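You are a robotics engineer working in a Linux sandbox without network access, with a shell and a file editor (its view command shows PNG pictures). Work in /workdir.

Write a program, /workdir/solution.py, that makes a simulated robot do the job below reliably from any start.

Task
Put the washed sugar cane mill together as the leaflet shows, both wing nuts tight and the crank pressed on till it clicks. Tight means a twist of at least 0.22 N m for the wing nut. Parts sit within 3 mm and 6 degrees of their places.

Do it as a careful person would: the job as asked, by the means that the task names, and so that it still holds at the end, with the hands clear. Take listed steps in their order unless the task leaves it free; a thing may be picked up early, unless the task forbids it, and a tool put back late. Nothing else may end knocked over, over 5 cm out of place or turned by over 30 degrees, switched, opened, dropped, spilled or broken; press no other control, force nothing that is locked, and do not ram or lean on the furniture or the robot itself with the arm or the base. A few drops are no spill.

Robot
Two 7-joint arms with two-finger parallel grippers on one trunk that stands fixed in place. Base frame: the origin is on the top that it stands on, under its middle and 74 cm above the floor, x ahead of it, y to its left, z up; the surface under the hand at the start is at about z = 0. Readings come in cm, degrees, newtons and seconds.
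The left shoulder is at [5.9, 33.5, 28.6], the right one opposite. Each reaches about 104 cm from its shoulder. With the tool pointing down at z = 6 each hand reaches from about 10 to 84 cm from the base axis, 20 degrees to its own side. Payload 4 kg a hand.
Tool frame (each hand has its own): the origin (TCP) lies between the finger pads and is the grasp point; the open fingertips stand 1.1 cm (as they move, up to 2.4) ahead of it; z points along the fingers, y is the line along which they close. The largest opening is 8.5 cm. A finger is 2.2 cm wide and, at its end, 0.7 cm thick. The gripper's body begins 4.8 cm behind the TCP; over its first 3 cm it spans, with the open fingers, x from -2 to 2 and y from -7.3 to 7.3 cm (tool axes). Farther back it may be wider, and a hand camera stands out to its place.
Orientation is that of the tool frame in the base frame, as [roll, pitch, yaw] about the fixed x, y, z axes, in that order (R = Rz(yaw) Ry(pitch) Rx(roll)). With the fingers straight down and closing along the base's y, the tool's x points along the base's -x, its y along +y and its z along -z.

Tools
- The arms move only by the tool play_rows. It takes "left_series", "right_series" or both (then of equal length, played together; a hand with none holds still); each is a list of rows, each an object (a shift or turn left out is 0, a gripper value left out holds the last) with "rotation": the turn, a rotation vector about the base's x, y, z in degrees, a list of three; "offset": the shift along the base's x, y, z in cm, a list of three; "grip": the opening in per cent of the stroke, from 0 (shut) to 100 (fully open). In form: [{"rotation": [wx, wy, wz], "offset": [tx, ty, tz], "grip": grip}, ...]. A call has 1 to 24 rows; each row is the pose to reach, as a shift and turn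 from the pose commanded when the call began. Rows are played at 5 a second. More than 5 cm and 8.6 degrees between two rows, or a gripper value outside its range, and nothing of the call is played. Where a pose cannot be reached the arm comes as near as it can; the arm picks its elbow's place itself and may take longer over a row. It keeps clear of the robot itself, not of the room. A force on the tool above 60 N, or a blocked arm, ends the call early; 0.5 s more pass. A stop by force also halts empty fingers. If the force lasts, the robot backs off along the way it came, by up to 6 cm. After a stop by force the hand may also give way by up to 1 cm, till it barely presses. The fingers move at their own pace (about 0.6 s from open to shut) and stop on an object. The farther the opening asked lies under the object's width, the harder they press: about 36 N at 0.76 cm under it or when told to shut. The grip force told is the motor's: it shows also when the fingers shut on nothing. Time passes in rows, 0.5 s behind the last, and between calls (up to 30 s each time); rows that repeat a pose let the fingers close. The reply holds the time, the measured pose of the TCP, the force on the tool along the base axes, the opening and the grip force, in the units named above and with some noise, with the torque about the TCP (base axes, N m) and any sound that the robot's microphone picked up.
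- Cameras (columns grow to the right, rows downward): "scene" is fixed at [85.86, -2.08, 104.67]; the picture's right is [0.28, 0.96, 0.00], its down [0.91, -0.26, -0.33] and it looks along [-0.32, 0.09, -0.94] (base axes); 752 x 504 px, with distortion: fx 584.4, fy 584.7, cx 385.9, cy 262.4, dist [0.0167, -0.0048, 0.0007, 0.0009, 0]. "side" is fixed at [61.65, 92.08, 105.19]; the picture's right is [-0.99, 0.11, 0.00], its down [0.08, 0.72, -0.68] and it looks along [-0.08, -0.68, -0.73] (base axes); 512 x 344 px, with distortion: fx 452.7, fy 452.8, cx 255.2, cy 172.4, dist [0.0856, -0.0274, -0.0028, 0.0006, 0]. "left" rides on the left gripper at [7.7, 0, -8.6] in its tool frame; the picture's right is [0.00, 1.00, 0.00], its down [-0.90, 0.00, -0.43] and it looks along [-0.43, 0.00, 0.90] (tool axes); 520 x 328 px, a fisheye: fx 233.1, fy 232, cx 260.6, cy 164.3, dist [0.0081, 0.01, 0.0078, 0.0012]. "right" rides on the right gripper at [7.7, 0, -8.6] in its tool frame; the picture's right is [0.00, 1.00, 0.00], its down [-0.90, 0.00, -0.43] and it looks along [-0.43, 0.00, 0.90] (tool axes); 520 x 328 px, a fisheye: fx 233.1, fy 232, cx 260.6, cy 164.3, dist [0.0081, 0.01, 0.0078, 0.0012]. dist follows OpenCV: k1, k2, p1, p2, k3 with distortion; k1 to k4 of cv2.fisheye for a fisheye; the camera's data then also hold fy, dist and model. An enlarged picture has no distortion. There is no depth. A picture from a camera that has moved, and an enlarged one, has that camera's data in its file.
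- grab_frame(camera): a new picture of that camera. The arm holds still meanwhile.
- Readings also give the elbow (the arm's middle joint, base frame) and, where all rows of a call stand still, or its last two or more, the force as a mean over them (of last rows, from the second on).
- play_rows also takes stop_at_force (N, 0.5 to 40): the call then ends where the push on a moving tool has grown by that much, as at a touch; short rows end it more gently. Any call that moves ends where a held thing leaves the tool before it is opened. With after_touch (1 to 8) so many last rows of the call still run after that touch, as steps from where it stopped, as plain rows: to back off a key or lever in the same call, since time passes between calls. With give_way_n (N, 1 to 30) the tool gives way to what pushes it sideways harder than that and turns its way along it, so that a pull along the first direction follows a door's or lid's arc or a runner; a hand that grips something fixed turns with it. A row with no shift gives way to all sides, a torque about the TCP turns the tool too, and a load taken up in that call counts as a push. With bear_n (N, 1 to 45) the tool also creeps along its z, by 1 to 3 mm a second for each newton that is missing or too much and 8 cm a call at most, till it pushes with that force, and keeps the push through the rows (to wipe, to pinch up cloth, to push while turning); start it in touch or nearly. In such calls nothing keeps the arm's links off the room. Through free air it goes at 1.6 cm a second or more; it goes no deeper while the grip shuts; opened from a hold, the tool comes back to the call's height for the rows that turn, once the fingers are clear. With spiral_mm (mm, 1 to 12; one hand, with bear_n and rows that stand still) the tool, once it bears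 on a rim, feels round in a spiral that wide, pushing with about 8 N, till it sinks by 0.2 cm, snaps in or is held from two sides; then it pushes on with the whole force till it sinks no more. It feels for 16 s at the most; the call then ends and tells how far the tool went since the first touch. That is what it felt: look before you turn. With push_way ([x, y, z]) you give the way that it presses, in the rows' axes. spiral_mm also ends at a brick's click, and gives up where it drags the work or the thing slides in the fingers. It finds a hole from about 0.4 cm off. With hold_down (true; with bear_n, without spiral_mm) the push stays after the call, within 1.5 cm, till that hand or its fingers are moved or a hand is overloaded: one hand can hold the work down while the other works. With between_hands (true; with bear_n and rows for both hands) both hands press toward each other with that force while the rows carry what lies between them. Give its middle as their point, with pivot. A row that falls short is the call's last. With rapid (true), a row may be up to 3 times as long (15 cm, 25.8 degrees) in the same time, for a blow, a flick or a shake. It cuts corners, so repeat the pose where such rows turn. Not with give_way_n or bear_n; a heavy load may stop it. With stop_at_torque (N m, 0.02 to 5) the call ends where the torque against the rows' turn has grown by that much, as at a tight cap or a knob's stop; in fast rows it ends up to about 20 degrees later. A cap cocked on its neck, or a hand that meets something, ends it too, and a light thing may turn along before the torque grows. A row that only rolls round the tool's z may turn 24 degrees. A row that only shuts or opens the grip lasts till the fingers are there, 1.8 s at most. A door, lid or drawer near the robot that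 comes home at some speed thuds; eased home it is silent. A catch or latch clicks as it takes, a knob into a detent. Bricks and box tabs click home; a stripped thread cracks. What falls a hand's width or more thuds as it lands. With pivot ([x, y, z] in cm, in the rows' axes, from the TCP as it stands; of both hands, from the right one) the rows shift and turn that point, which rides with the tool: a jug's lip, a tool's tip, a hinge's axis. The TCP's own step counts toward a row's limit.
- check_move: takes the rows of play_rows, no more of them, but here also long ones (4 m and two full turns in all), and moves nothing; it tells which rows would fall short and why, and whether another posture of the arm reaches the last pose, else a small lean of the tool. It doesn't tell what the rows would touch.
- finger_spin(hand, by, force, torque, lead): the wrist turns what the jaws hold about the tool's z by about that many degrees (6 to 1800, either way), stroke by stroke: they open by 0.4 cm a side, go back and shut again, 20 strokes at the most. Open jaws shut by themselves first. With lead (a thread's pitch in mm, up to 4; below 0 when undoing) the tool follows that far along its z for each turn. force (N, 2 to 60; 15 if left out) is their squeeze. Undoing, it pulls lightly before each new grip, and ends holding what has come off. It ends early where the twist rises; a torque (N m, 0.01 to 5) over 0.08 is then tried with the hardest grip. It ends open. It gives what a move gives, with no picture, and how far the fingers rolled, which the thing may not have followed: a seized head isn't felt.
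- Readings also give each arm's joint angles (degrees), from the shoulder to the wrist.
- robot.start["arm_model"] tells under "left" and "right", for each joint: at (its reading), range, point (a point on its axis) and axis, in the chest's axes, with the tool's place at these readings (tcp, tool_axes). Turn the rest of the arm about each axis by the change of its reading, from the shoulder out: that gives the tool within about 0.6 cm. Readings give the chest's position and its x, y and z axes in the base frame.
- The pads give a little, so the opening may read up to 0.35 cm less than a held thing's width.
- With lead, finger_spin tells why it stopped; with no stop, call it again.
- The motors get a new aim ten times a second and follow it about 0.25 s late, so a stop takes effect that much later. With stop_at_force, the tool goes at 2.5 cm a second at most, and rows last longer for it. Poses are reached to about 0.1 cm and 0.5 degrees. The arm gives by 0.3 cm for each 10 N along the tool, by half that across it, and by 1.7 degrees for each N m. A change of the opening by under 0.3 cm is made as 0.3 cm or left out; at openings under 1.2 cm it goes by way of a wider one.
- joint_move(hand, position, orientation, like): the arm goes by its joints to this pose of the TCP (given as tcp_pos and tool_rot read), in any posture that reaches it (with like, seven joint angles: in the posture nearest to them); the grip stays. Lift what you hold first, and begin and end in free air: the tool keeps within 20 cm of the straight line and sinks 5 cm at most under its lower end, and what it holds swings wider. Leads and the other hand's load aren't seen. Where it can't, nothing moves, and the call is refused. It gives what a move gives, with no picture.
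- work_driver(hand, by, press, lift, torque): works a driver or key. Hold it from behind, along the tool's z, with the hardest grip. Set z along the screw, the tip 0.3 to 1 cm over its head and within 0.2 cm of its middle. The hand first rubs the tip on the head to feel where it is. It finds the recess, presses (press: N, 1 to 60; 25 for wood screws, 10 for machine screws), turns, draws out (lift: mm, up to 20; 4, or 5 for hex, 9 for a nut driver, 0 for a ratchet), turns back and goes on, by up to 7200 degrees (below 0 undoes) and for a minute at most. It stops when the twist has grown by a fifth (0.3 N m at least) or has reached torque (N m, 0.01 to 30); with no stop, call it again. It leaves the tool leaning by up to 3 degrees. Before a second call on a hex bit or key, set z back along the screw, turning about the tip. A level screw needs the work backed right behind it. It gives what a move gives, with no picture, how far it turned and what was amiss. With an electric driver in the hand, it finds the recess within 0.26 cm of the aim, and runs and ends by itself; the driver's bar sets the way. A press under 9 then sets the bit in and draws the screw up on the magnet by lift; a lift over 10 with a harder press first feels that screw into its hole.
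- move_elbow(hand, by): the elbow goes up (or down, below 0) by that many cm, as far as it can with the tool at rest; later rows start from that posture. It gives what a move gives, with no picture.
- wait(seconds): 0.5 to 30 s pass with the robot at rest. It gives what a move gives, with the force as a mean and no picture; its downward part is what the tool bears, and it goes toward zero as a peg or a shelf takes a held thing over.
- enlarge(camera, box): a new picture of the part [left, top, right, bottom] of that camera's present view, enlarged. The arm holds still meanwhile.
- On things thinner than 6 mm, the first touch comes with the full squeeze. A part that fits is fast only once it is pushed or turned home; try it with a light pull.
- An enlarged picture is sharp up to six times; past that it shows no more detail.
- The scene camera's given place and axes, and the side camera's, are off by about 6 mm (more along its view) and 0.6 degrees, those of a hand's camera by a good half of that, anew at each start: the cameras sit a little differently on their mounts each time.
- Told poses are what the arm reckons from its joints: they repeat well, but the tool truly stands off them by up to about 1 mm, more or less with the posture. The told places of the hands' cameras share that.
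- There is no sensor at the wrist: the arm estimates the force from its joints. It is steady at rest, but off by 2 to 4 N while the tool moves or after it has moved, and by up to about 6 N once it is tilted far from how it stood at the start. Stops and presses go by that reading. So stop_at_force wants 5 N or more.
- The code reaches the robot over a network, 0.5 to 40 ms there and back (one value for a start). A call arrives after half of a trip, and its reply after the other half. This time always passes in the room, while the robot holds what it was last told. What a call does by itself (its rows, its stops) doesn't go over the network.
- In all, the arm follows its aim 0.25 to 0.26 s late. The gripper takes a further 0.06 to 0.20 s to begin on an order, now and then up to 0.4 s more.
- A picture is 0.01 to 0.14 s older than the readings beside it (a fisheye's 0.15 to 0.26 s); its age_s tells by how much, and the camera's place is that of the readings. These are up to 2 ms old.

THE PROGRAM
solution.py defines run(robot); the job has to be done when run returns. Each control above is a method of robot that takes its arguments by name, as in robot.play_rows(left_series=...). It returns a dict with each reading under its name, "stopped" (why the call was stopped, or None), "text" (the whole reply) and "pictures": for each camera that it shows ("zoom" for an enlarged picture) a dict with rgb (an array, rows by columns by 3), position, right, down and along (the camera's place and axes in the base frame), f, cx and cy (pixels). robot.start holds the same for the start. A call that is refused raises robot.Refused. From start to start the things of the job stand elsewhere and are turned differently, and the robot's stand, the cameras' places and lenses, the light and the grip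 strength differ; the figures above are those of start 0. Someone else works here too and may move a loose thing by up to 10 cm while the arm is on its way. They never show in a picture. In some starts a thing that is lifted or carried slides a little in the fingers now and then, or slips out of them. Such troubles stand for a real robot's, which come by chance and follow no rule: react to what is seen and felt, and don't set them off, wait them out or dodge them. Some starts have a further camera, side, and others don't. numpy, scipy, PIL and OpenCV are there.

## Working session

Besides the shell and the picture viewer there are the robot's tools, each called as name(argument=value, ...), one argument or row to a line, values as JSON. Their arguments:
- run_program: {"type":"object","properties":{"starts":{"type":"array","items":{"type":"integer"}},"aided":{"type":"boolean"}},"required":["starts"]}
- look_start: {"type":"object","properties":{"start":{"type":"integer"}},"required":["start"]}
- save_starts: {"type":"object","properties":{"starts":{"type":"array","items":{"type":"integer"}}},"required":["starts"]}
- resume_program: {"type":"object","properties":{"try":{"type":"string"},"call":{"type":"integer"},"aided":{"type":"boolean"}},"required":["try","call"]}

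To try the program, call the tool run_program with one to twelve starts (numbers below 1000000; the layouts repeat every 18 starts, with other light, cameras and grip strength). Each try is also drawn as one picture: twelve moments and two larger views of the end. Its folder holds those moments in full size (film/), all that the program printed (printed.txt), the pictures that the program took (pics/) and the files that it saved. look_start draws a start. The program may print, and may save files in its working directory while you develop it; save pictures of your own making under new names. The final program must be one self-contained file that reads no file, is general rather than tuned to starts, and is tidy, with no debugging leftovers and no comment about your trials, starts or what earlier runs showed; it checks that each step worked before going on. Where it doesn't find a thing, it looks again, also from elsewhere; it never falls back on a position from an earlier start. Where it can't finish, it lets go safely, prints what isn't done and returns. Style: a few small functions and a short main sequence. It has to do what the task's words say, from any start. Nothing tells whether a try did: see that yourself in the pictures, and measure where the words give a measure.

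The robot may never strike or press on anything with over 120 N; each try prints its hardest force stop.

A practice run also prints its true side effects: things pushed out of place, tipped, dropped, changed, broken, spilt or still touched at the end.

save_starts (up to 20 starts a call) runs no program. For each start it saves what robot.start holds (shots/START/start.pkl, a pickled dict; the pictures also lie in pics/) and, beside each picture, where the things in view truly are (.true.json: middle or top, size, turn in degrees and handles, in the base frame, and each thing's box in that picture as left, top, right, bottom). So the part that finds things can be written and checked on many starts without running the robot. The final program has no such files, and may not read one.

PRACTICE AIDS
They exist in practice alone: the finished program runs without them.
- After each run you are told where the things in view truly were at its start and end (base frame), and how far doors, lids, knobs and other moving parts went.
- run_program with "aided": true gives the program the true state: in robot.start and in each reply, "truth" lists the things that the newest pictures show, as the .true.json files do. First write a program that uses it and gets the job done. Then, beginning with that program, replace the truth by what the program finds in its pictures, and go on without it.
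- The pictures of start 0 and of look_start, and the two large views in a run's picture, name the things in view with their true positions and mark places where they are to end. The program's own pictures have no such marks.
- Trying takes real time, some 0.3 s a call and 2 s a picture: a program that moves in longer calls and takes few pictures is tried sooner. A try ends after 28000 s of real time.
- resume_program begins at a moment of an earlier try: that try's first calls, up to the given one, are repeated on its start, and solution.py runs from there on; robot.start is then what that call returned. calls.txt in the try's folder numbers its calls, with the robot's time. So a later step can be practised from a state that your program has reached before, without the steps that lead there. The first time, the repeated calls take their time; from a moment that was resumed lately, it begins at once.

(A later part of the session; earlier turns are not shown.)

```bash
cd /workdir && wc -l src/*.py && cat src/a_geometry.py src/b_shapes.py
```

```text
  212 src/a_geometry.py
  185 src/b_shapes.py
  246 src/c_vision.py
  143 src/d_arm.py
  254 src/e_bench.py
  134 src/f_plans.py
  153 src/g_handling.py
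  180 src/h_steps.py
   45 src/i_main.py
 1552 total
import collections
import functools
import itertools

import cv2
import numpy as np
from scipy.sparse.csgraph import dijkstra
from scipy.spatial import ConvexHull
from scipy.spatial.transform import Rotation

# ---------------------------------------------------------------- poses (4 x 4, cm, degrees)

X, Y, Z = np.eye(3)


def unit(v):
    v = np.asarray(v, float)
    return v / np.linalg.norm(v, axis=-1, keepdims=True)


def shift(x=0.0, y=0.0, z=0.0):
    pose = np.eye(4)
    pose[:3, 3] = x, y, z
    return pose


def turn(rotvec):
    pose = np.eye(4)
    pose[:3, :3] = Rotation.from_rotvec(np.asarray(rotvec, float), degrees=True).as_matrix()
    return pose


def nudge(six):
    """The pose of a shift and a rotation vector."""
    return shift(*six[:3]) @ turn(six[3:])


def axes(origin, y, z):
    """The pose at origin with the given z axis and with its y axis nearest to y."""
    z = unit(z)
    x = unit(np.cross(y, z))
    pose = shift(*origin)
    pose[:3, :3] = np.c_[x, np.cross(z, x), z]
    return pose


def flat(pose):
    """The nearest upright pose at height 0."""
    return axes(pose[:3, 3] * [1, 1, 0], pose[:3, 1], Z)


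def inv(pose):
    return np.linalg.inv(pose)


def apply(pose, points):
    return np.asarray(points, float) @ pose[:3, :3].T + pose[:3, 3]


def rotvec_of(pose):
    return Rotation.from_matrix(pose[:3, :3]).as_rotvec(degrees=True)


def gap(a, b):
    """Distance and angle between two poses."""
    step = inv(a) @ b
    return np.linalg.norm(step[:3, 3]), np.linalg.norm(rotvec_of(step))


def between(a, b, step, angle):
    """Poses on the straight way from a to b, at most step and angle apart; b is the last."""
    length, rotation = gap(a, b)[0], rotvec_of(b @ inv(a))
    count = int(max(length / step, np.linalg.norm(rotation) / angle)) + 1
    poses = np.array([turn(rotation * k / count) @ a for k in range(1, count + 1)])
    poses[:, :3, 3] = np.linspace(a[:3, 3], b[:3, 3], count + 1)[1:]
    return list(poses)


def tilt_of(a, b):
    """The angle between two directions."""
    return np.degrees(np.arccos(np.clip(unit(a) @ unit(b), -1, 1)))


# ---------------------------------------------------------------- shapes made of convex solids

def box(xs, ys, zs, bevel=0.0):
    corners = np.array(list(itertools.product(sorted(xs), sorted(ys), sorted(zs))), float)
    if not bevel:
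        return corners
    outward = np.sign(corners - corners.mean(0))
    arcs = unit([v for v in itertools.product((0, 1), repeat=3) if 0 < sum(v) < 3])
    return ((corners - outward * bevel)[:, None] + bevel * outward[:, None] * arcs).reshape(-1, 3)


def prism(outline, axis, span):
    """The outline, given in the two other axes, drawn out along one axis."""
    return np.vstack([np.insert(np.array(outline, float), axis, end, axis=1) for end in span])


def lathe(profile, axis=2, centre=(0.0, 0.0), sides=24):
    """A round body from (place along the axis, radius) pairs."""
    angle = np.arange(sides) * 2 * np.pi / sides
    ring = np.c_[np.cos(angle), np.sin(angle)] * 2 / (1 + np.cos(np.pi / sides))
    return np.vstack([np.insert(ring * radius + centre, axis, at, axis=1) for at, radius in profile])


def rounded(half_x, half_y, radius):
    """The outline of a rectangle with round corners."""
    return np.array([(np.sign(np.cos(middle)) * (half_x - radius) + radius * np.cos(middle + more),
                      np.sign(np.sin(middle)) * (half_y - radius) + radius * np.sin(middle + more))
                     for middle in np.radians([45, 135, 225, 315]) for more in np.radians([-45, -15, 15, 45])])


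def circle(centre, radius, axis):
    ring = lathe([(centre[axis], radius)], axis, np.delete(centre, axis), 12)
    return np.vstack([ring, ring[:1]])


class Shape:
    """A union of convex solids, with points strewn along its edges.

    Of a smooth solid only the outline counts as an edge. Marks are lines drawn on the
    surface, as (points, normal).
    """

    def __init__(self, sharp=(), smooth=(), marks=(), spacing=0.2):
        self.solids = [np.asarray(s, float) for s in (*sharp, *smooth)]
        self.planes, rows = [], []
        for index, corners in enumerate(self.solids):
            hull = ConvexHull(corners)
            self.planes.append(np.unique(hull.equations.round(6), axis=0))
            for face, side in np.argwhere(hull.neighbors > np.arange(len(hull.neighbors))[:, None]):
                n1, n2 = hull.equations[[face, hull.neighbors[face, side]], :3]
                if n1 @ n2 < 0.9999:
                    a, b = corners[np.delete(hull.simplices[face], side)]
                    rows += self._strew(a, b, n1, n2, index < len(sharp) and n1 @ n2 < 0.6, spacing)
        rows = np.array(rows)
        self.all_planes = np.vstack(self.planes)
        self.first_plane = np.cumsum([0] + [len(p) for p in self.planes[:-1]])
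        point, n1, n2 = rows[:, :3], rows[:, 6:9], rows[:, 9:12]
        rows = rows[(self.distance(point + 0.02 * n1 - 0.004 * n2) > 0)
                    & (self.distance(point + 0.02 * n2 - 0.004 * n1) > 0)]
        drawn = [row for line, normal in marks for a, b in zip(line, line[1:])
                 for row in self._strew(np.array(a, float), np.array(b, float), normal, normal, True, spacing)]
        self.edges = np.vstack([rows, *drawn])
        self.corners = np.vstack(self.solids)
        self.corners = self.corners[ConvexHull(self.corners).vertices]
        self.skin = np.vstack([self.edges[:, :3], self.corners])
        self.skin = self.skin[np.unique((self.skin / min(spacing, 0.3)).round(), axis=0, return_index=True)[1]]
        self.skin = np.vstack([self.skin, self.corners])
        self.low, self.high = self.corners.min(0), self.corners.max(0)
        self.centre = (self.low + self.high) / 2
        self.radius = np.linalg.norm(self.corners - self.centre, axis=1).max()

    @staticmethod
    def _strew(a, b, n1, n2, crease, spacing):
        length = np.linalg.norm(b - a)
        count = max(1, round(length / spacing))
        return [np.r_[a + (b - a) * (k + 0.5) / count, (b - a) / length, n1, n2, crease, length / count / spacing]
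                for k in range(count)]

    def distance(self, points):
        """A lower bound of each point's distance from the shape; below 0 inside."""
        heights = points @ self.all_planes[:, :3].T + self.all_planes[:, 3]
        return np.maximum.reduceat(heights, self.first_plane, axis=1).min(1)

    def entry(self, eye, points, margin=0.0):
        """At what share of the way from eye to each point the shape, grown by margin, begins; inf if not."""
        height = self.all_planes[:, :3] @ eye + self.all_planes[:, 3] - margin
        slope = (points - eye) @ self.all_planes[:, :3].T
        crossing = -height / np.where(np.abs(slope) < 1e-9, 1e-9, slope)
        enter = np.maximum.reduceat(np.where(slope <= -1e-9, crossing, 0), self.first_plane, axis=1)
        leave = np.minimum.reduceat(np.where(slope > -1e-9, crossing, np.inf), self.first_plane, axis=1)
        return np.where(enter < leave, enter, np.inf).min(1)

    def top(self, pose):
        """Some points on the faces that look up when the shape has this pose."""
        corners, back = apply(pose, self.corners), inv(pose)
        below = np.random.default_rng(0).uniform(corners.min(0), corners.max(0), (400, 3))
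        eye = apply(back, 500 * Z)
        rays = apply(back, below) - eye
        share = self.entry(eye, eye + rays)
        points = eye + rays[share < 2] * share[share < 2, None]
        return points[self.distance(points + 0.05 * back[:3, 2]) > 0.04][:50]

    def seen_edges(self, eye, most=None):
        """The edge points in view from eye, their directions and their shares of the length."""
        sight = eye - self.edges[:, :3]
        front1 = np.einsum('ij,ij->i', sight, self.edges[:, 6:9]) > 0
        front2 = np.einsum('ij,ij->i', sight, self.edges[:, 9:12]) > 0
        rows = self.edges[(front1 != front2) | (front1 & (self.edges[:, 12] > 0))]
        if most and len(rows) > most:
            rows = rows[np.linspace(0, len(rows) - 1, most).astype(int)]
        rows = rows[self.entry(eye, rows[:, :3], -0.01) > 1]
        return rows[:, :3], rows[:, 3:6], rows[:, 13]


def clearance(these, those, enough=3.0):
    """The least distance between two lists of (shape, pose), but no more than enough."""
    least = enough
    for (a, pose_a), (b, pose_b) in itertools.product(these, those):
        if np.linalg.norm(apply(pose_a, a.centre) - apply(pose_b, b.centre)) < a.radius + b.radius + least:
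            step = inv(pose_b) @ pose_a
            for one, other, place in ((a, b, step), (b, a, inv(step))):
                points = apply(place, one.skin)
                points = points[((points > other.low - least) & (points < other.high + least)).all(1)]
                least = min(least, other.distance(points).min()) if len(points) else least
    return least


def lowest(shape, pose):
    return apply(pose, shape.corners)[:, 2].min()
# ---------------------------------------------------------------- the shapes of the things

SIDES = (-1, 1)
AXIS_Y = 3.77
PAN_Y = -0.25
POST_X = 5.21
STUDS = [(side * POST_X, AXIS_Y - side * 1.91) for side in SIDES]
BOARD_TOP = 0.8
CARD = shift(y=-9.5, z=0.3) @ turn(X * 60)


def frame_shape():
    """The origin is under the middle of the base; x runs along the rollers and y to the back."""
    sharp, smooth = [], [box((-7.5, 7.5), (-9.25, 9.25), (0.3, 1.3), 0.22)]
    for side, stud in zip(SIDES, STUDS):
        post = (side * 4.32, side * 6.1)
        for half in SIDES:
            def y(*offsets):
                return [AXIS_Y + half * offset for offset in offsets]
            smooth.append(box(post, y(1.22, 2.8), (1.3, 13.0), 0.13))
            sharp += [box(side * POST_X + face * np.array([0.33, 0.89]), y(0.84, 1.36), (1.3, 13.0)) for face in SIDES]
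            smooth.append(prism(list(zip(y(0.84, 0.73, 0.73, 0.84), (6.37, 5.95, 1.3, 1.3))), 0, post))
            smooth.append(prism(list(zip(y(0.73, 0.42, 0.42, 0.73), (5.95, 5.64, 1.3, 1.3))), 0, post))
            smooth.append(prism(list(zip(y(0.42, 0.0, 0.0, 0.42), (5.64, 5.53, 1.3, 1.3))), 0, post))
        smooth.append(prism([(AXIS_Y + half * reach, z) for half in SIDES for reach, z in ((4.6, 1.25), (2.8, 5.3))],
                            0, post))
        smooth.append(lathe([(12.9, 0.3), (15.1, 0.3), (15.2, 0.2)], 2, stud, 16))
        smooth.append(box((-2.92, 2.92), (PAN_Y + side * 7.7, PAN_Y + side * 8.3), (1.2, 2.08), 0.08))
        smooth.append(box((side * 4.3, side * 4.9), (-7.2, -4.8), (1.2, 2.08), 0.08))
    return Shape(sharp, smooth, spacing=0.25)


def pan_shape():
    outer, inner = rounded(4.1, 7.5, 0.83), rounded(4.0, 7.4, 0.73)
    walls = [prism([outer[k - 1], outer[k], inner[k], inner[k - 1]], 2, (0.4, 2.2)) for k in range(len(outer))]
    ribs = [box((side * 3.35, side * 4.05), (-3.5 + half * 0.21, -3.5 + half * 0.49), (0.3, 2.2))
            for side in SIDES for half in SIDES]
    floor = np.vstack([prism(outer, 2, (0.41,)), prism(rounded(3.75, 7.15, 0.5), 2, (0.0,))])
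    return Shape(walls + ribs, [floor], spacing=0.2)


def sieve_shape():
    return Shape([box((-3.7, 3.7), (-0.15, 0.15), (0.0, 4.2))], spacing=0.1)


def roller_shape(radius, *shaft):
    return Shape([], [lathe([(-4.08, radius), (4.08, radius)], 0), *(lathe(piece, 0) for piece in shaft)], spacing=0.2)


def block_shape():
    across = np.linspace(-1, 1, 7)
    hollow = list(zip(across * 0.61, 1.6 - 0.27 * (1 - across ** 2)))
    slices = [prism([(y, end * z) for y, z in pair for end in SIDES], 0, (-0.9, 0.9)) for pair in zip(hollow, hollow[1:])]
    cheeks = [box((-0.9, 0.9), (side * 0.58, side * 0.8), (-1.6, 1.6), 0.07) for side in SIDES]
    ribs = [box((-0.29, 0.29), (side * 0.65, side * 1.19), (-1.6, 1.6), 0.07) for side in SIDES]
    return Shape([], slices + cheeks + ribs, spacing=0.08)


def plate_shape():
    lugs = [box((side * 4.4, side * 6.0), (-0.75, 0.75), (-1.5, 0.1)) for side in SIDES]
    holes = [(circle((x, y - AXIS_Y, 0.8), 0.4, 2), Z) for x, y in STUDS]
    return Shape([box((-6.6, 6.6), (-2.8, 2.8), (0.0, 0.8)), *lugs], marks=holes, spacing=0.2)


def nut_shape():
    wing = [(0.55, 0.23), (1.11, 0.42), (1.79, 1.41), (1.8, 1.62), (1.74, 2.02), (1.61, 2.18), (1.43, 2.23),
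            (0.94, 2.13), (0.5, 1.2)]
    wings = [prism([(side * x, z) for x, z in wing], 1, (-0.175, 0.175)) for side in SIDES]
    return Shape([lathe([(0.0, 0.76), (1.23, 0.76)]), *wings], spacing=0.06)


def crank_shape():
    """The origin is the mouth of the bore, x is its axis and the arm hangs along -z."""
    hub = lathe([(0.0, 1.2), (0.1, 1.3), (2.13, 1.3), (2.23, 1.2)], 0)
    handle = lathe([(2.13, 0.75), (2.33, 1.05), (2.68, 1.3), (8.1, 1.3), (8.45, 1.1), (8.65, 0.75)], 0, (0.0, -7.5))
    return Shape([], [hub, box((1.2, 2.02), (-0.88, 0.88), (-8.33, 0.0), 0.25), handle], spacing=0.15)


def board_shape(half_x, half_y, top, chocks, pegs=()):
    """A board with small chocks and pegs on it that reach up to top."""
    chocks = [box((x - 0.6, x + 0.6), (y - 0.38, y + 0.38), (0.7, top)) for x, y in chocks]
    pegs = [lathe([(0.7, 0.3), (top, 0.3)], 2, peg, 6) for peg in pegs]
    return Shape([box((-half_x, half_x), (-half_y, half_y), (0.0, BOARD_TOP))], chocks + pegs, spacing=0.5)


def leaflet_shape():
    return Shape([apply(CARD, box((-21, 21), (0, 30), (-0.3, 0))), box((-20, 20), (-9.2, 9.65), (0.0, 0.2))], spacing=0.7)


# ---------------------------------------------------------------- the shapes of the robot

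WRIST = Shape([lathe([(-9.8, 3.75), (-12.0, 3.8), (-14.0, 4.6), (-36.0, 4.8)], sides=12),
               box((-5.5, -2.0), (-2, 2), (-11.7, -7.7)),
               prism([(6.3, -9.4), (9.0, -8.2), (10.1, -10.5), (7.3, -11.9), (3.5, -13.0), (3.5, -11.5)], 1, (-1.4, 1.4)),
               box((3.5, 8.3), (-4.6, 4.6), (-16.2, -13.9))], spacing=0.6)
LIMB = Shape([lathe([(14.0, 5.5), (42.0, 5.5)], sides=8)], spacing=1.5)
COLUMN = Shape([lathe([(0.0, 5.0), (16.0, 5.0), (28.0, 6.5), (33.0, 5.0)], sides=10)], spacing=1.5)
MAST = Shape([box((-12, 5), (-4.5, 4.5), (0, 12)), lathe([(0.0, 3.5), (90.0, 3.5)], sides=8)], spacing=1.5)


def fingertip(width):
    """How far the fingertips stand ahead of the TCP at this opening."""
    return np.sqrt(5.75 ** 2 - (width / 2 - 0.57) ** 2) - 3.3


@functools.lru_cache(None)
def fingers_shape(width):
    half, tip = width / 2, fingertip(width)
    knuckle = np.array([5.5 + 0.7 * width / 8.5, -6.4 - 2.4 * width / 8.5])

    def link(a, b, half_x):
        return prism([end + (y, z) for end in map(np.array, (a, b)) for y, z in rounded(0.6, 0.6, 0.55)[::2]], 0,
                     (-half_x, half_x))

    finger = [box((-1.1, 1.1), (half, half + 0.7), (tip - 3.75, tip)),
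              prism([(half + 0.6, tip - 0.4), (half + 1.3, tip - 1.5), (half + 1.3, tip - 4.2), (half + 0.6, tip - 4.2)],
                    0, (-0.75, 0.75)),
              link((half + 0.65, tip - 4.3), (1.32, -7.75), 1.95),
              link((half + 0.65, tip - 4.3), (half + 2.45, tip - 4.9), 1.35),
              link((half + 2.45, tip - 4.9), knuckle, 1.35),
              link(knuckle, (3.0, -8.6), 1.35)]
    palm = prism([(-2.2, -5.0), (2.2, -5.0), (4.2, -8.3), (3.75, -10), (-3.75, -10), (-4.2, -8.3)], 0, (-2, 2))
    return Shape([*(solid * [1, side, 1] for solid in finger for side in SIDES), palm], spacing=0.4)


def gripper(pose, width):
    """The fingers and the wrist at this pose and opening, as a list of (shape, pose)."""
    return [(fingers_shape(round(float(np.clip(width, 0, 8.5)), 1)), pose), (WRIST, pose)]


# ---------------------------------------------------------------- the kinds of things

class Kind:
    """A kind of thing: its shape, its colours, the ways it rests and the turns that leave it the same.

    wobble is by how many degrees it may be off a rest; rolls is the axis that it rolls about when it lies.
    """

    def __init__(self, name, shape, colours, rests=((0, 0, 0),), same=(), wobble=0.01, rolls=None):
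        self.name, self.shape, self.colours, self.wobble, self.rolls = name, shape, colours.split(), wobble, rolls
        turned = [turn(rest) @ shift(*-shape.centre) for rest in rests]
        self.rests = [shift(z=-lowest(shape, pose)) @ pose for pose in turned]
        self.tops = [shape.top(rest) for rest in self.rests]
        self.same = [np.eye(4)] + [turn(rotvec) for rotvec in same]

    def middle(self, pose):
        return apply(pose, self.shape.centre)

    def level(self, pose):
        """The pose of a lying round thing without its roll."""
        up = pose[2, :3]
        if self.rolls is None or abs(up @ self.rolls) > 0.7:
            return pose
        return pose @ turn(self.rolls * -np.degrees(np.arctan(up @ np.roll(self.rolls, 1) / (up @ np.roll(self.rolls, 2)))))

    def variants(self, pose):
        """The poses in which the thing is as good as at this one."""
        return [self.level(pose) @ same for same in self.same]

    def nearest(self, pose, like):
        """The variant of a pose that is turned most like another pose."""
        return min(self.variants(pose), key=lambda variant: gap(variant, like)[1])

    def gap(self, a, b):
        """Distance and angle between two poses of this kind."""
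        return gap(self.nearest(a, self.level(b)), self.level(b))


ROLLS = [X * 12, X * -12, X * 25, X * -25]
FRAME = Kind('frame', frame_shape(), 'blue')
LEAFLET = Kind('leaflet', leaflet_shape(), 'light')
WIDE_BOARD = Kind('wide board', board_shape(13, 12, 1.8, itertools.product((2.9, 8.1), (-8.1, -6.9))), 'dark', same=[Z * 180])
LONG_BOARD = Kind('long board', board_shape(11.5, 15, 1.6, itertools.product((-3.9, 2.1), (2.0, 5.4, 9.4, 12.9)),
                                            [(7.6, -3.8), (7.6, -10.8)]), 'dark', same=[Z * 180])
PAN = Kind('juice pan', pan_shape(), 'light', wobble=2)
SIEVE = Kind('sieve', sieve_shape(), 'light', [(0, 0, 0), X * 90], [Z * 180])
LOWER = Kind('lower roller', roller_shape(1.95, [(-6.3, 0.75), (6.3, 0.75)]), 'light', same=[Z * 180, *ROLLS], rolls=X)
DRIVE = Kind('drive roller', roller_shape(1.98, [(-6.3, 0.75), (7.38, 0.75)], [(7.3, 0.58), (8.9, 0.58), (9.08, 0.45)]),
             'light', same=ROLLS, rolls=X)
BLOCK = Kind('bearing block', block_shape(), 'warm', [(0, 0, 0), Y * 90, X * 90], np.eye(3) * 180, 0.3)
PLATE = Kind('top plate', plate_shape(), 'blue', same=[Z * 180], wobble=2)
NUT = Kind('wing nut', nut_shape(), 'light', [(0, 0, 0), X * 90, X * 121], [Z * 180], 1, Z)
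CRANK = Kind('crank', crank_shape(), 'blue warm', [X * 90, X * -90, Y * -80.3], wobble=1)
BOARDS = (LONG_BOARD, WIDE_BOARD)
PARTS = (PLATE, CRANK, BLOCK, BLOCK, PAN, DRIVE, LOWER, NUT, NUT, SIEVE)
```

```bash
cd /workdir && cat src/c_vision.py
```

```text
# ---------------------------------------------------------------- fitting shapes to pictures


class Picture:
    """An undistorted picture. Its pose is the told one with the camera's true mount."""

    def __init__(self, data, mount, screens=()):
        self.data, self.mount, self.screens = data, mount, list(screens)
        self.told = axes(data['position'], data['down'], data['along'])
        self.f, self.middle = data['f'], np.array([data['cx'], data['cy']])
        self.size = np.array(data['rgb'].shape[1::-1])
        self.rgb = cv2.GaussianBlur(data['rgb'].astype(np.float32), (0, 0), 0.8)
        total = self.rgb.sum(2)
        red, green, blue = cv2.split(self.rgb / (total[..., None] + 40))
        self.layers = cv2.merge([np.sqrt(total / 3 + 4) * 0.1, (blue - green) * 1.5, (red - green) * 1.5])

    @property
    def pose(self):
        return self.told @ self.mount

    def colours(self):
        """A mask for each class of colour."""
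        red, green, blue = cv2.split(self.rgb + 12)
        masks = {'blue': (blue > 1.2 * green) & (blue > 1.55 * red), 'warm': (red > 1.4 * blue) & (red > green),
                 'green': (green > 1.03 * np.maximum(red, blue)) & (green ** 2 > 1.3 * red * blue)}
        grey = ~(masks['blue'] | masks['warm'] | masks['green'])
        table = np.median(green[masks['green']]) if masks['green'].mean() > 0.02 else 130
        light = np.clip((green / table - 0.65) / 0.25, 0, 1)
        return {**masks, 'light': grey * light, 'dark': grey * (1 - light)}

    def grain(self, point):
        """How many cm a pixel spans at this point."""
        return np.linalg.norm(self.pose[:3, 3] - point) / self.f

    def shrunk(self, scale):
        if scale >= 1:
            return self
        rgb = cv2.resize(self.data['rgb'], None, fx=scale, fy=scale, interpolation=cv2.INTER_AREA)
        cx, cy = (self.middle + 0.5) * scale - 0.5
        return Picture({**self.data, 'rgb': rgb, 'f': self.f * scale, 'cx': cx, 'cy': cy}, self.mount, self.screens)

    def project(self, points, pose=None):
        local = apply(inv(self.pose if pose is None else pose), points)
        return local[..., :2] / np.maximum(local[..., 2:], 0.1) * self.f + self.middle

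    def on_level(self, pixels, height):
        """Where the rays of these pixels meet the level plane at that height."""
        rays = np.insert((np.asarray(pixels, float) - self.middle) / self.f, 2, 1.0, axis=-1) @ self.pose[:3, :3].T
        return self.pose[:3, 3] + rays * (height - self.pose[2, 3]) / np.minimum(rays[..., 2:], -1e-3)

    def holds(self, pixels, border=3):
        return ((pixels >= border) & (pixels < self.size - 1 - border)).all(-1)

    def covered(self, placed):
        """A mask of the pixels that these (shape, pose) cover."""
        mask = np.zeros(self.size[::-1], np.uint8)
        for shape, pose in placed:
            for solid in shape.solids:
                ahead = apply(inv(self.pose) @ pose, solid)[:, 2] > 0.5
                if ahead.sum() > 2:
                    outline = self.project(apply(pose, solid[ahead])).clip(-1e4, 1e4).round().astype(np.int32)
                    cv2.fillConvexPoly(mask, cv2.convexHull(outline), 1)
        return mask

    def outline(self, shape, pose, most):
        """The edge points of a placed shape that face the camera: points, pixels, normals, weights."""
        eye = self.pose[:3, 3]
        points, directions, weights = shape.seen_edges(apply(inv(pose), eye), most)
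        world = apply(pose, points)
        pixels = self.project(world)
        along = self.project(apply(pose, points + 0.01 * directions)) - pixels
        length = np.linalg.norm(along, axis=1) + 1e-9
        weights = weights * np.minimum(1, length * np.linalg.norm(world - eye, axis=1) / (0.01 * self.f))
        return points, pixels, along[:, ::-1] * [1, -1] / length[:, None], weights

    def edges(self, shape, pose, screens=()):
        """The part of the outline that lies in the picture and behind no screen."""
        outline = self.outline(shape, pose, 1500)
        keep = self.holds(outline[1])
        for other, place in (*self.screens, *screens):
            back = inv(place)
            keep[keep] = other.entry(apply(back, self.pose[:3, 3]), apply(back @ pose, outline[0][keep]), 0.06) > 1
        return [column[keep] for column in outline]

    def match(self, pixels, normals, reach):
        """How far along its normal each edge point finds an edge, and how clear that edge is."""
        line = pixels[:, None] + np.arange(-reach - 2, reach + 3)[:, None] * normals[:, None]
        aside = normals[:, None, ::-1] * [1, -1]
        profile = sum(cv2.remap(self.layers, (line + k * aside).astype(np.float32), None, cv2.INTER_LINEAR,
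                                borderMode=cv2.BORDER_REPLICATE) for k in (-1.5, 0, 1.5)) / 3
        slope = np.linalg.norm(profile[:, 2:] - profile[:, :-2], axis=2)
        before, here, after = slope[:, :-2], slope[:, 1:-1], slope[:, 2:]
        steps = np.arange(-reach, reach + 1)
        merit = np.where((here >= before) & (here > after), here, 0) * np.exp(-0.7 * (steps / reach) ** 2)
        row, best = np.arange(len(pixels)), merit.argmax(1)
        a, b, c = before[row, best], here[row, best], after[row, best]
        offset = steps[best] + np.clip(0.5 * (a - c) / np.minimum(a - 2 * b + c, -1e-9), -0.5, 0.5)
        return offset, np.clip((b - 0.02) / 0.06, 0, 1) * (merit[row, best] > 0)


def fit(scene, spread, reaches, start=0.0):
    """Finds the numbers that lay shapes on the edges in pictures.

    scene(numbers) lists (picture, camera pose, shape, shape pose, screens); spread holds the expected
    size of each number. Returns the numbers and, for each entry, the share of edges that it confirms.
    """
    spread = np.asarray(spread, float)
    scaled = start / spread
    for reach in reaches:
        found = []
        for picture, camera, shape, pose, screens in scene(scaled * spread):
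            back = picture.pose @ inv(camera)
            points, pixels, normals, weights = picture.edges(shape, back @ pose, screens)
            offset, clear = picture.match(pixels, normals, reach) if len(points) else (weights, weights)
            found.append((points, normals, (pixels * normals).sum(1) + offset, weights, clear))
        weights, clear = (np.concatenate([entry[k] for entry in found]) for k in (3, 4))

        def misses(trial):
            return np.concatenate([(picture.project(apply(pose, points), camera) * normals).sum(1) - goal
                                   for (picture, camera, _, pose, _), (points, normals, goal, _, _)
                                   in zip(scene(trial * spread), found)])

        left = misses(scaled)
        slopes = np.array([misses(scaled + step) - left for step in np.eye(len(spread)) * 0.01]).T * 100
        for width in np.maximum(0.7, reach * np.array([1.0, 0.6, 0.4, 0.3, 0.3])):
            trust = weights * clear / (1 + (left / width) ** 2) ** 2 / (width + 1) ** 2
            step = -np.linalg.solve(slopes.T @ (slopes * trust[:, None]) + np.eye(len(spread)),
                                    slopes.T @ (trust * left) + scaled)
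            scaled, left = scaled + step, left + slopes @ step
    ends = np.cumsum([len(entry[0]) for entry in found])[:-1]
    confirmed = np.split(weights * clear / (1 + (left / 1.5) ** 4), ends)
    return scaled * spread, [part.sum() / (whole.sum() + 8) for part, whole in zip(confirmed, np.split(weights, ends))]


def moved(shape, pose, six, pivot=None):
    """The pose shifted along the axes of the pivot and turned about them; by default it is the shape's middle."""
    pivot = shift(*apply(pose, shape.centre)) if pivot is None else pivot
    return pivot @ nudge(six) @ inv(pivot) @ pose


def refine(pictures, shape, pose, spread, screens, doubt, pivot=None):
    """The pose, within about doubt cm of the given one, at which the shape best fits the pictures.

    Also returns the share of its edges that the worst of the pictures confirms.
    """
    middle, results = apply(pose, shape.centre), []
    finest = min(picture.grain(middle) for picture in pictures)
    levels = [[picture.shrunk(picture.grain(middle) / grain) for picture in pictures]
              for grain in (*[doubt / k for k in (4, 10, 25) if doubt / k > 1.4 * finest], finest)]
    for first in range(min(2, len(levels))):
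        six = np.zeros(6)
        for level in levels[first:]:
            six, shares = fit(lambda n: [(p, p.pose, shape, moved(shape, pose, n, pivot), screens) for p in level],
                              spread, (5, 4, 3, 2), six)
        results.append((moved(shape, pose, six, pivot), min(shares)))
    return max(results, key=lambda result: result[1])


def at_rest(pictures, kind, pose, screens, doubt):
    """Like refine, for a thing that rests on the table or on a board."""
    roll, way = kind.wobble, X
    if kind.rolls is not None and abs(pose[2, :3] @ kind.rolls) < 0.7:
        roll, way = 12, pose[:3, :3] @ kind.rolls
    spread = [doubt, doubt, 0.02 + 0.05 * kind.wobble, roll, kind.wobble, 5]
    return refine(pictures, kind.shape, pose, spread, screens, doubt, axes(kind.middle(pose), np.cross(Z, way), Z))


# ---------------------------------------------------------------- searching pictures for shapes

class Clues:
    """Small maps of where a picture shows the colours of a kind, and edges in eight directions."""

    def __init__(self, picture, kind, area, cell, hidden):
        scale = min(1.0, picture.grain(area) * 20 / kind.shape.radius)
        self.picture, self.kind = picture.shrunk(scale), kind
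        self.half = int(cell / self.picture.grain(area)) + 1
        free, colour = (cv2.resize(mask.astype(np.float32), None, fx=scale, fy=scale, interpolation=cv2.INTER_AREA)
                        for mask in (~hidden, sum(picture.colours[name] for name in kind.colours) * ~hidden))
        dx, dy = (cv2.Sobel(self.picture.layers, cv2.CV_32F, *order) / 4 for order in ((1, 0), (0, 1)))
        across = [np.linalg.norm(dx * np.cos(a) + dy * np.sin(a), axis=2) for a in np.arange(8) * np.pi / 8]
        edges = [cv2.GaussianBlur(np.clip((across[k] - 1.2 * across[k - 4] - 0.015) / 0.06, 0, 1) * free, (0, 0), 0.8)
                 for k in range(8)]
        side = 2 * self.half + 1
        maps = np.pad(np.array([*edges, colour, 1 - free], np.float32), ((0, 0), (side, side), (side, side)))
        maps[9] = np.pad(1 - free, side, constant_values=1)
        self.windows = np.lib.stride_tricks.sliding_window_view(maps, (side, side), (1, 2))

    def mean(self, layer, pixels):
        """The mean of a map over the pixels, for every shift of them within the cell."""
        column, row = np.clip(pixels.round().astype(int) + self.half + 1, 0, np.array(self.windows.shape[2:0:-1]) - 1).T
        return self.windows[layer, row, column].sum(0) / max(len(row), 1)

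    def likeness(self, pose, top):
        """How like the thing the picture is, for every shift from this pose within the cell."""
        picture, shape = self.picture, self.kind.shape
        pixels, normals = picture.outline(shape, pose, 70)[1:3]
        direction = np.round(np.arctan2(normals[:, 1], normals[:, 0]) * 8 / np.pi).astype(int) % 8
        around = np.vstack([pixels + 2.5 * normals, pixels - 2.5 * normals])
        eye, far = (apply(inv(pose), p) for p in (picture.pose[:3, 3], picture.on_level(around, -20.0)))
        around = around[shape.entry(eye, far, picture.grain(pose[:3, 3])) > 1]
        inside = picture.project(apply(pose, top))
        seen = 1 - 0.6 * self.mean(9, inside)
        filled = self.mean(8, inside) - 1.3 * self.mean(8, around)
        return filled * (0.5 * seen + self.mean(direction, pixels)) / seen ** 2

    def best_shift(self, pose, top):
        likeness, middle = self.likeness(pose, top), self.kind.middle(pose)
        peak = np.unravel_index(likeness.argmax(), likeness.shape)
        there = self.picture.on_level(self.picture.project(middle) + peak[::-1] - self.half, middle[2])
        return likeness[peak], shift(*(there - middle)) @ pose, top

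    def search(self, spots):
        """The likeliest rough poses of the thing at rest near the spots, each with points on its top."""
        kind, best = self.kind, []
        spots = [spot for spot in spots if self.mean(8, self.picture.project([spot])).sum() > 0.1 * min(self.half, 15) ** 2]
        hits = [self.best_shift(shift(*spot) @ turn(Z * yaw) @ rest, top)
                for spot in spots for rest, top in zip(kind.rests, kind.tops) for yaw in range(0, 360, 8)]
        for likeness, pose, top in sorted(hits, key=lambda hit: -hit[0])[:200]:
            new = all(np.any(np.array(kind.gap(pose, other)) > (0.2 * kind.shape.radius, 15)) for other, _ in best)
            if new and likeness > 0.15 and len(best) < 6:
                best.append((pose, top))
        return best


def mosaic(tiles):
    """One picture's data from enlarged parts of the same view."""
    f = tiles[0]['f']
    corners = np.array([(np.array(corner) - (tile['cx'], tile['cy'])) * f / tile['f']
                        for tile in tiles for corner in ((0, 0), tile['rgb'].shape[1::-1])])
    low = corners.min(0)
    width, height = (corners.max(0) - low).astype(int)
    rgb = np.zeros((height, width, 3), np.uint8)
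    for tile in tiles:
        k = f / tile['f']
        cv2.warpAffine(tile['rgb'], np.c_[k * np.eye(2), -k * np.array([tile['cx'], tile['cy']]) - low], (width, height),
                       rgb, cv2.INTER_LINEAR, cv2.BORDER_TRANSPARENT)
    return {**tiles[0], 'rgb': rgb, 'cx': -low[0], 'cy': -low[1]}


def table_outline(picture):
    """The outline of the green table top, as far as the picture shows it."""
    green = cv2.morphologyEx(picture.colours['green'].astype(np.uint8), cv2.MORPH_OPEN, np.ones((7, 7)))
    patches = cv2.findContours(green, cv2.RETR_EXTERNAL, cv2.CHAIN_APPROX_SIMPLE)[0]
    large = [patch for patch in patches if cv2.contourArea(patch) > 0.15 * max(map(cv2.contourArea, patches))]
    return picture.on_level(cv2.convexHull(np.vstack(large))[:, 0], 0.0)[:, :2].astype(np.float32)
```

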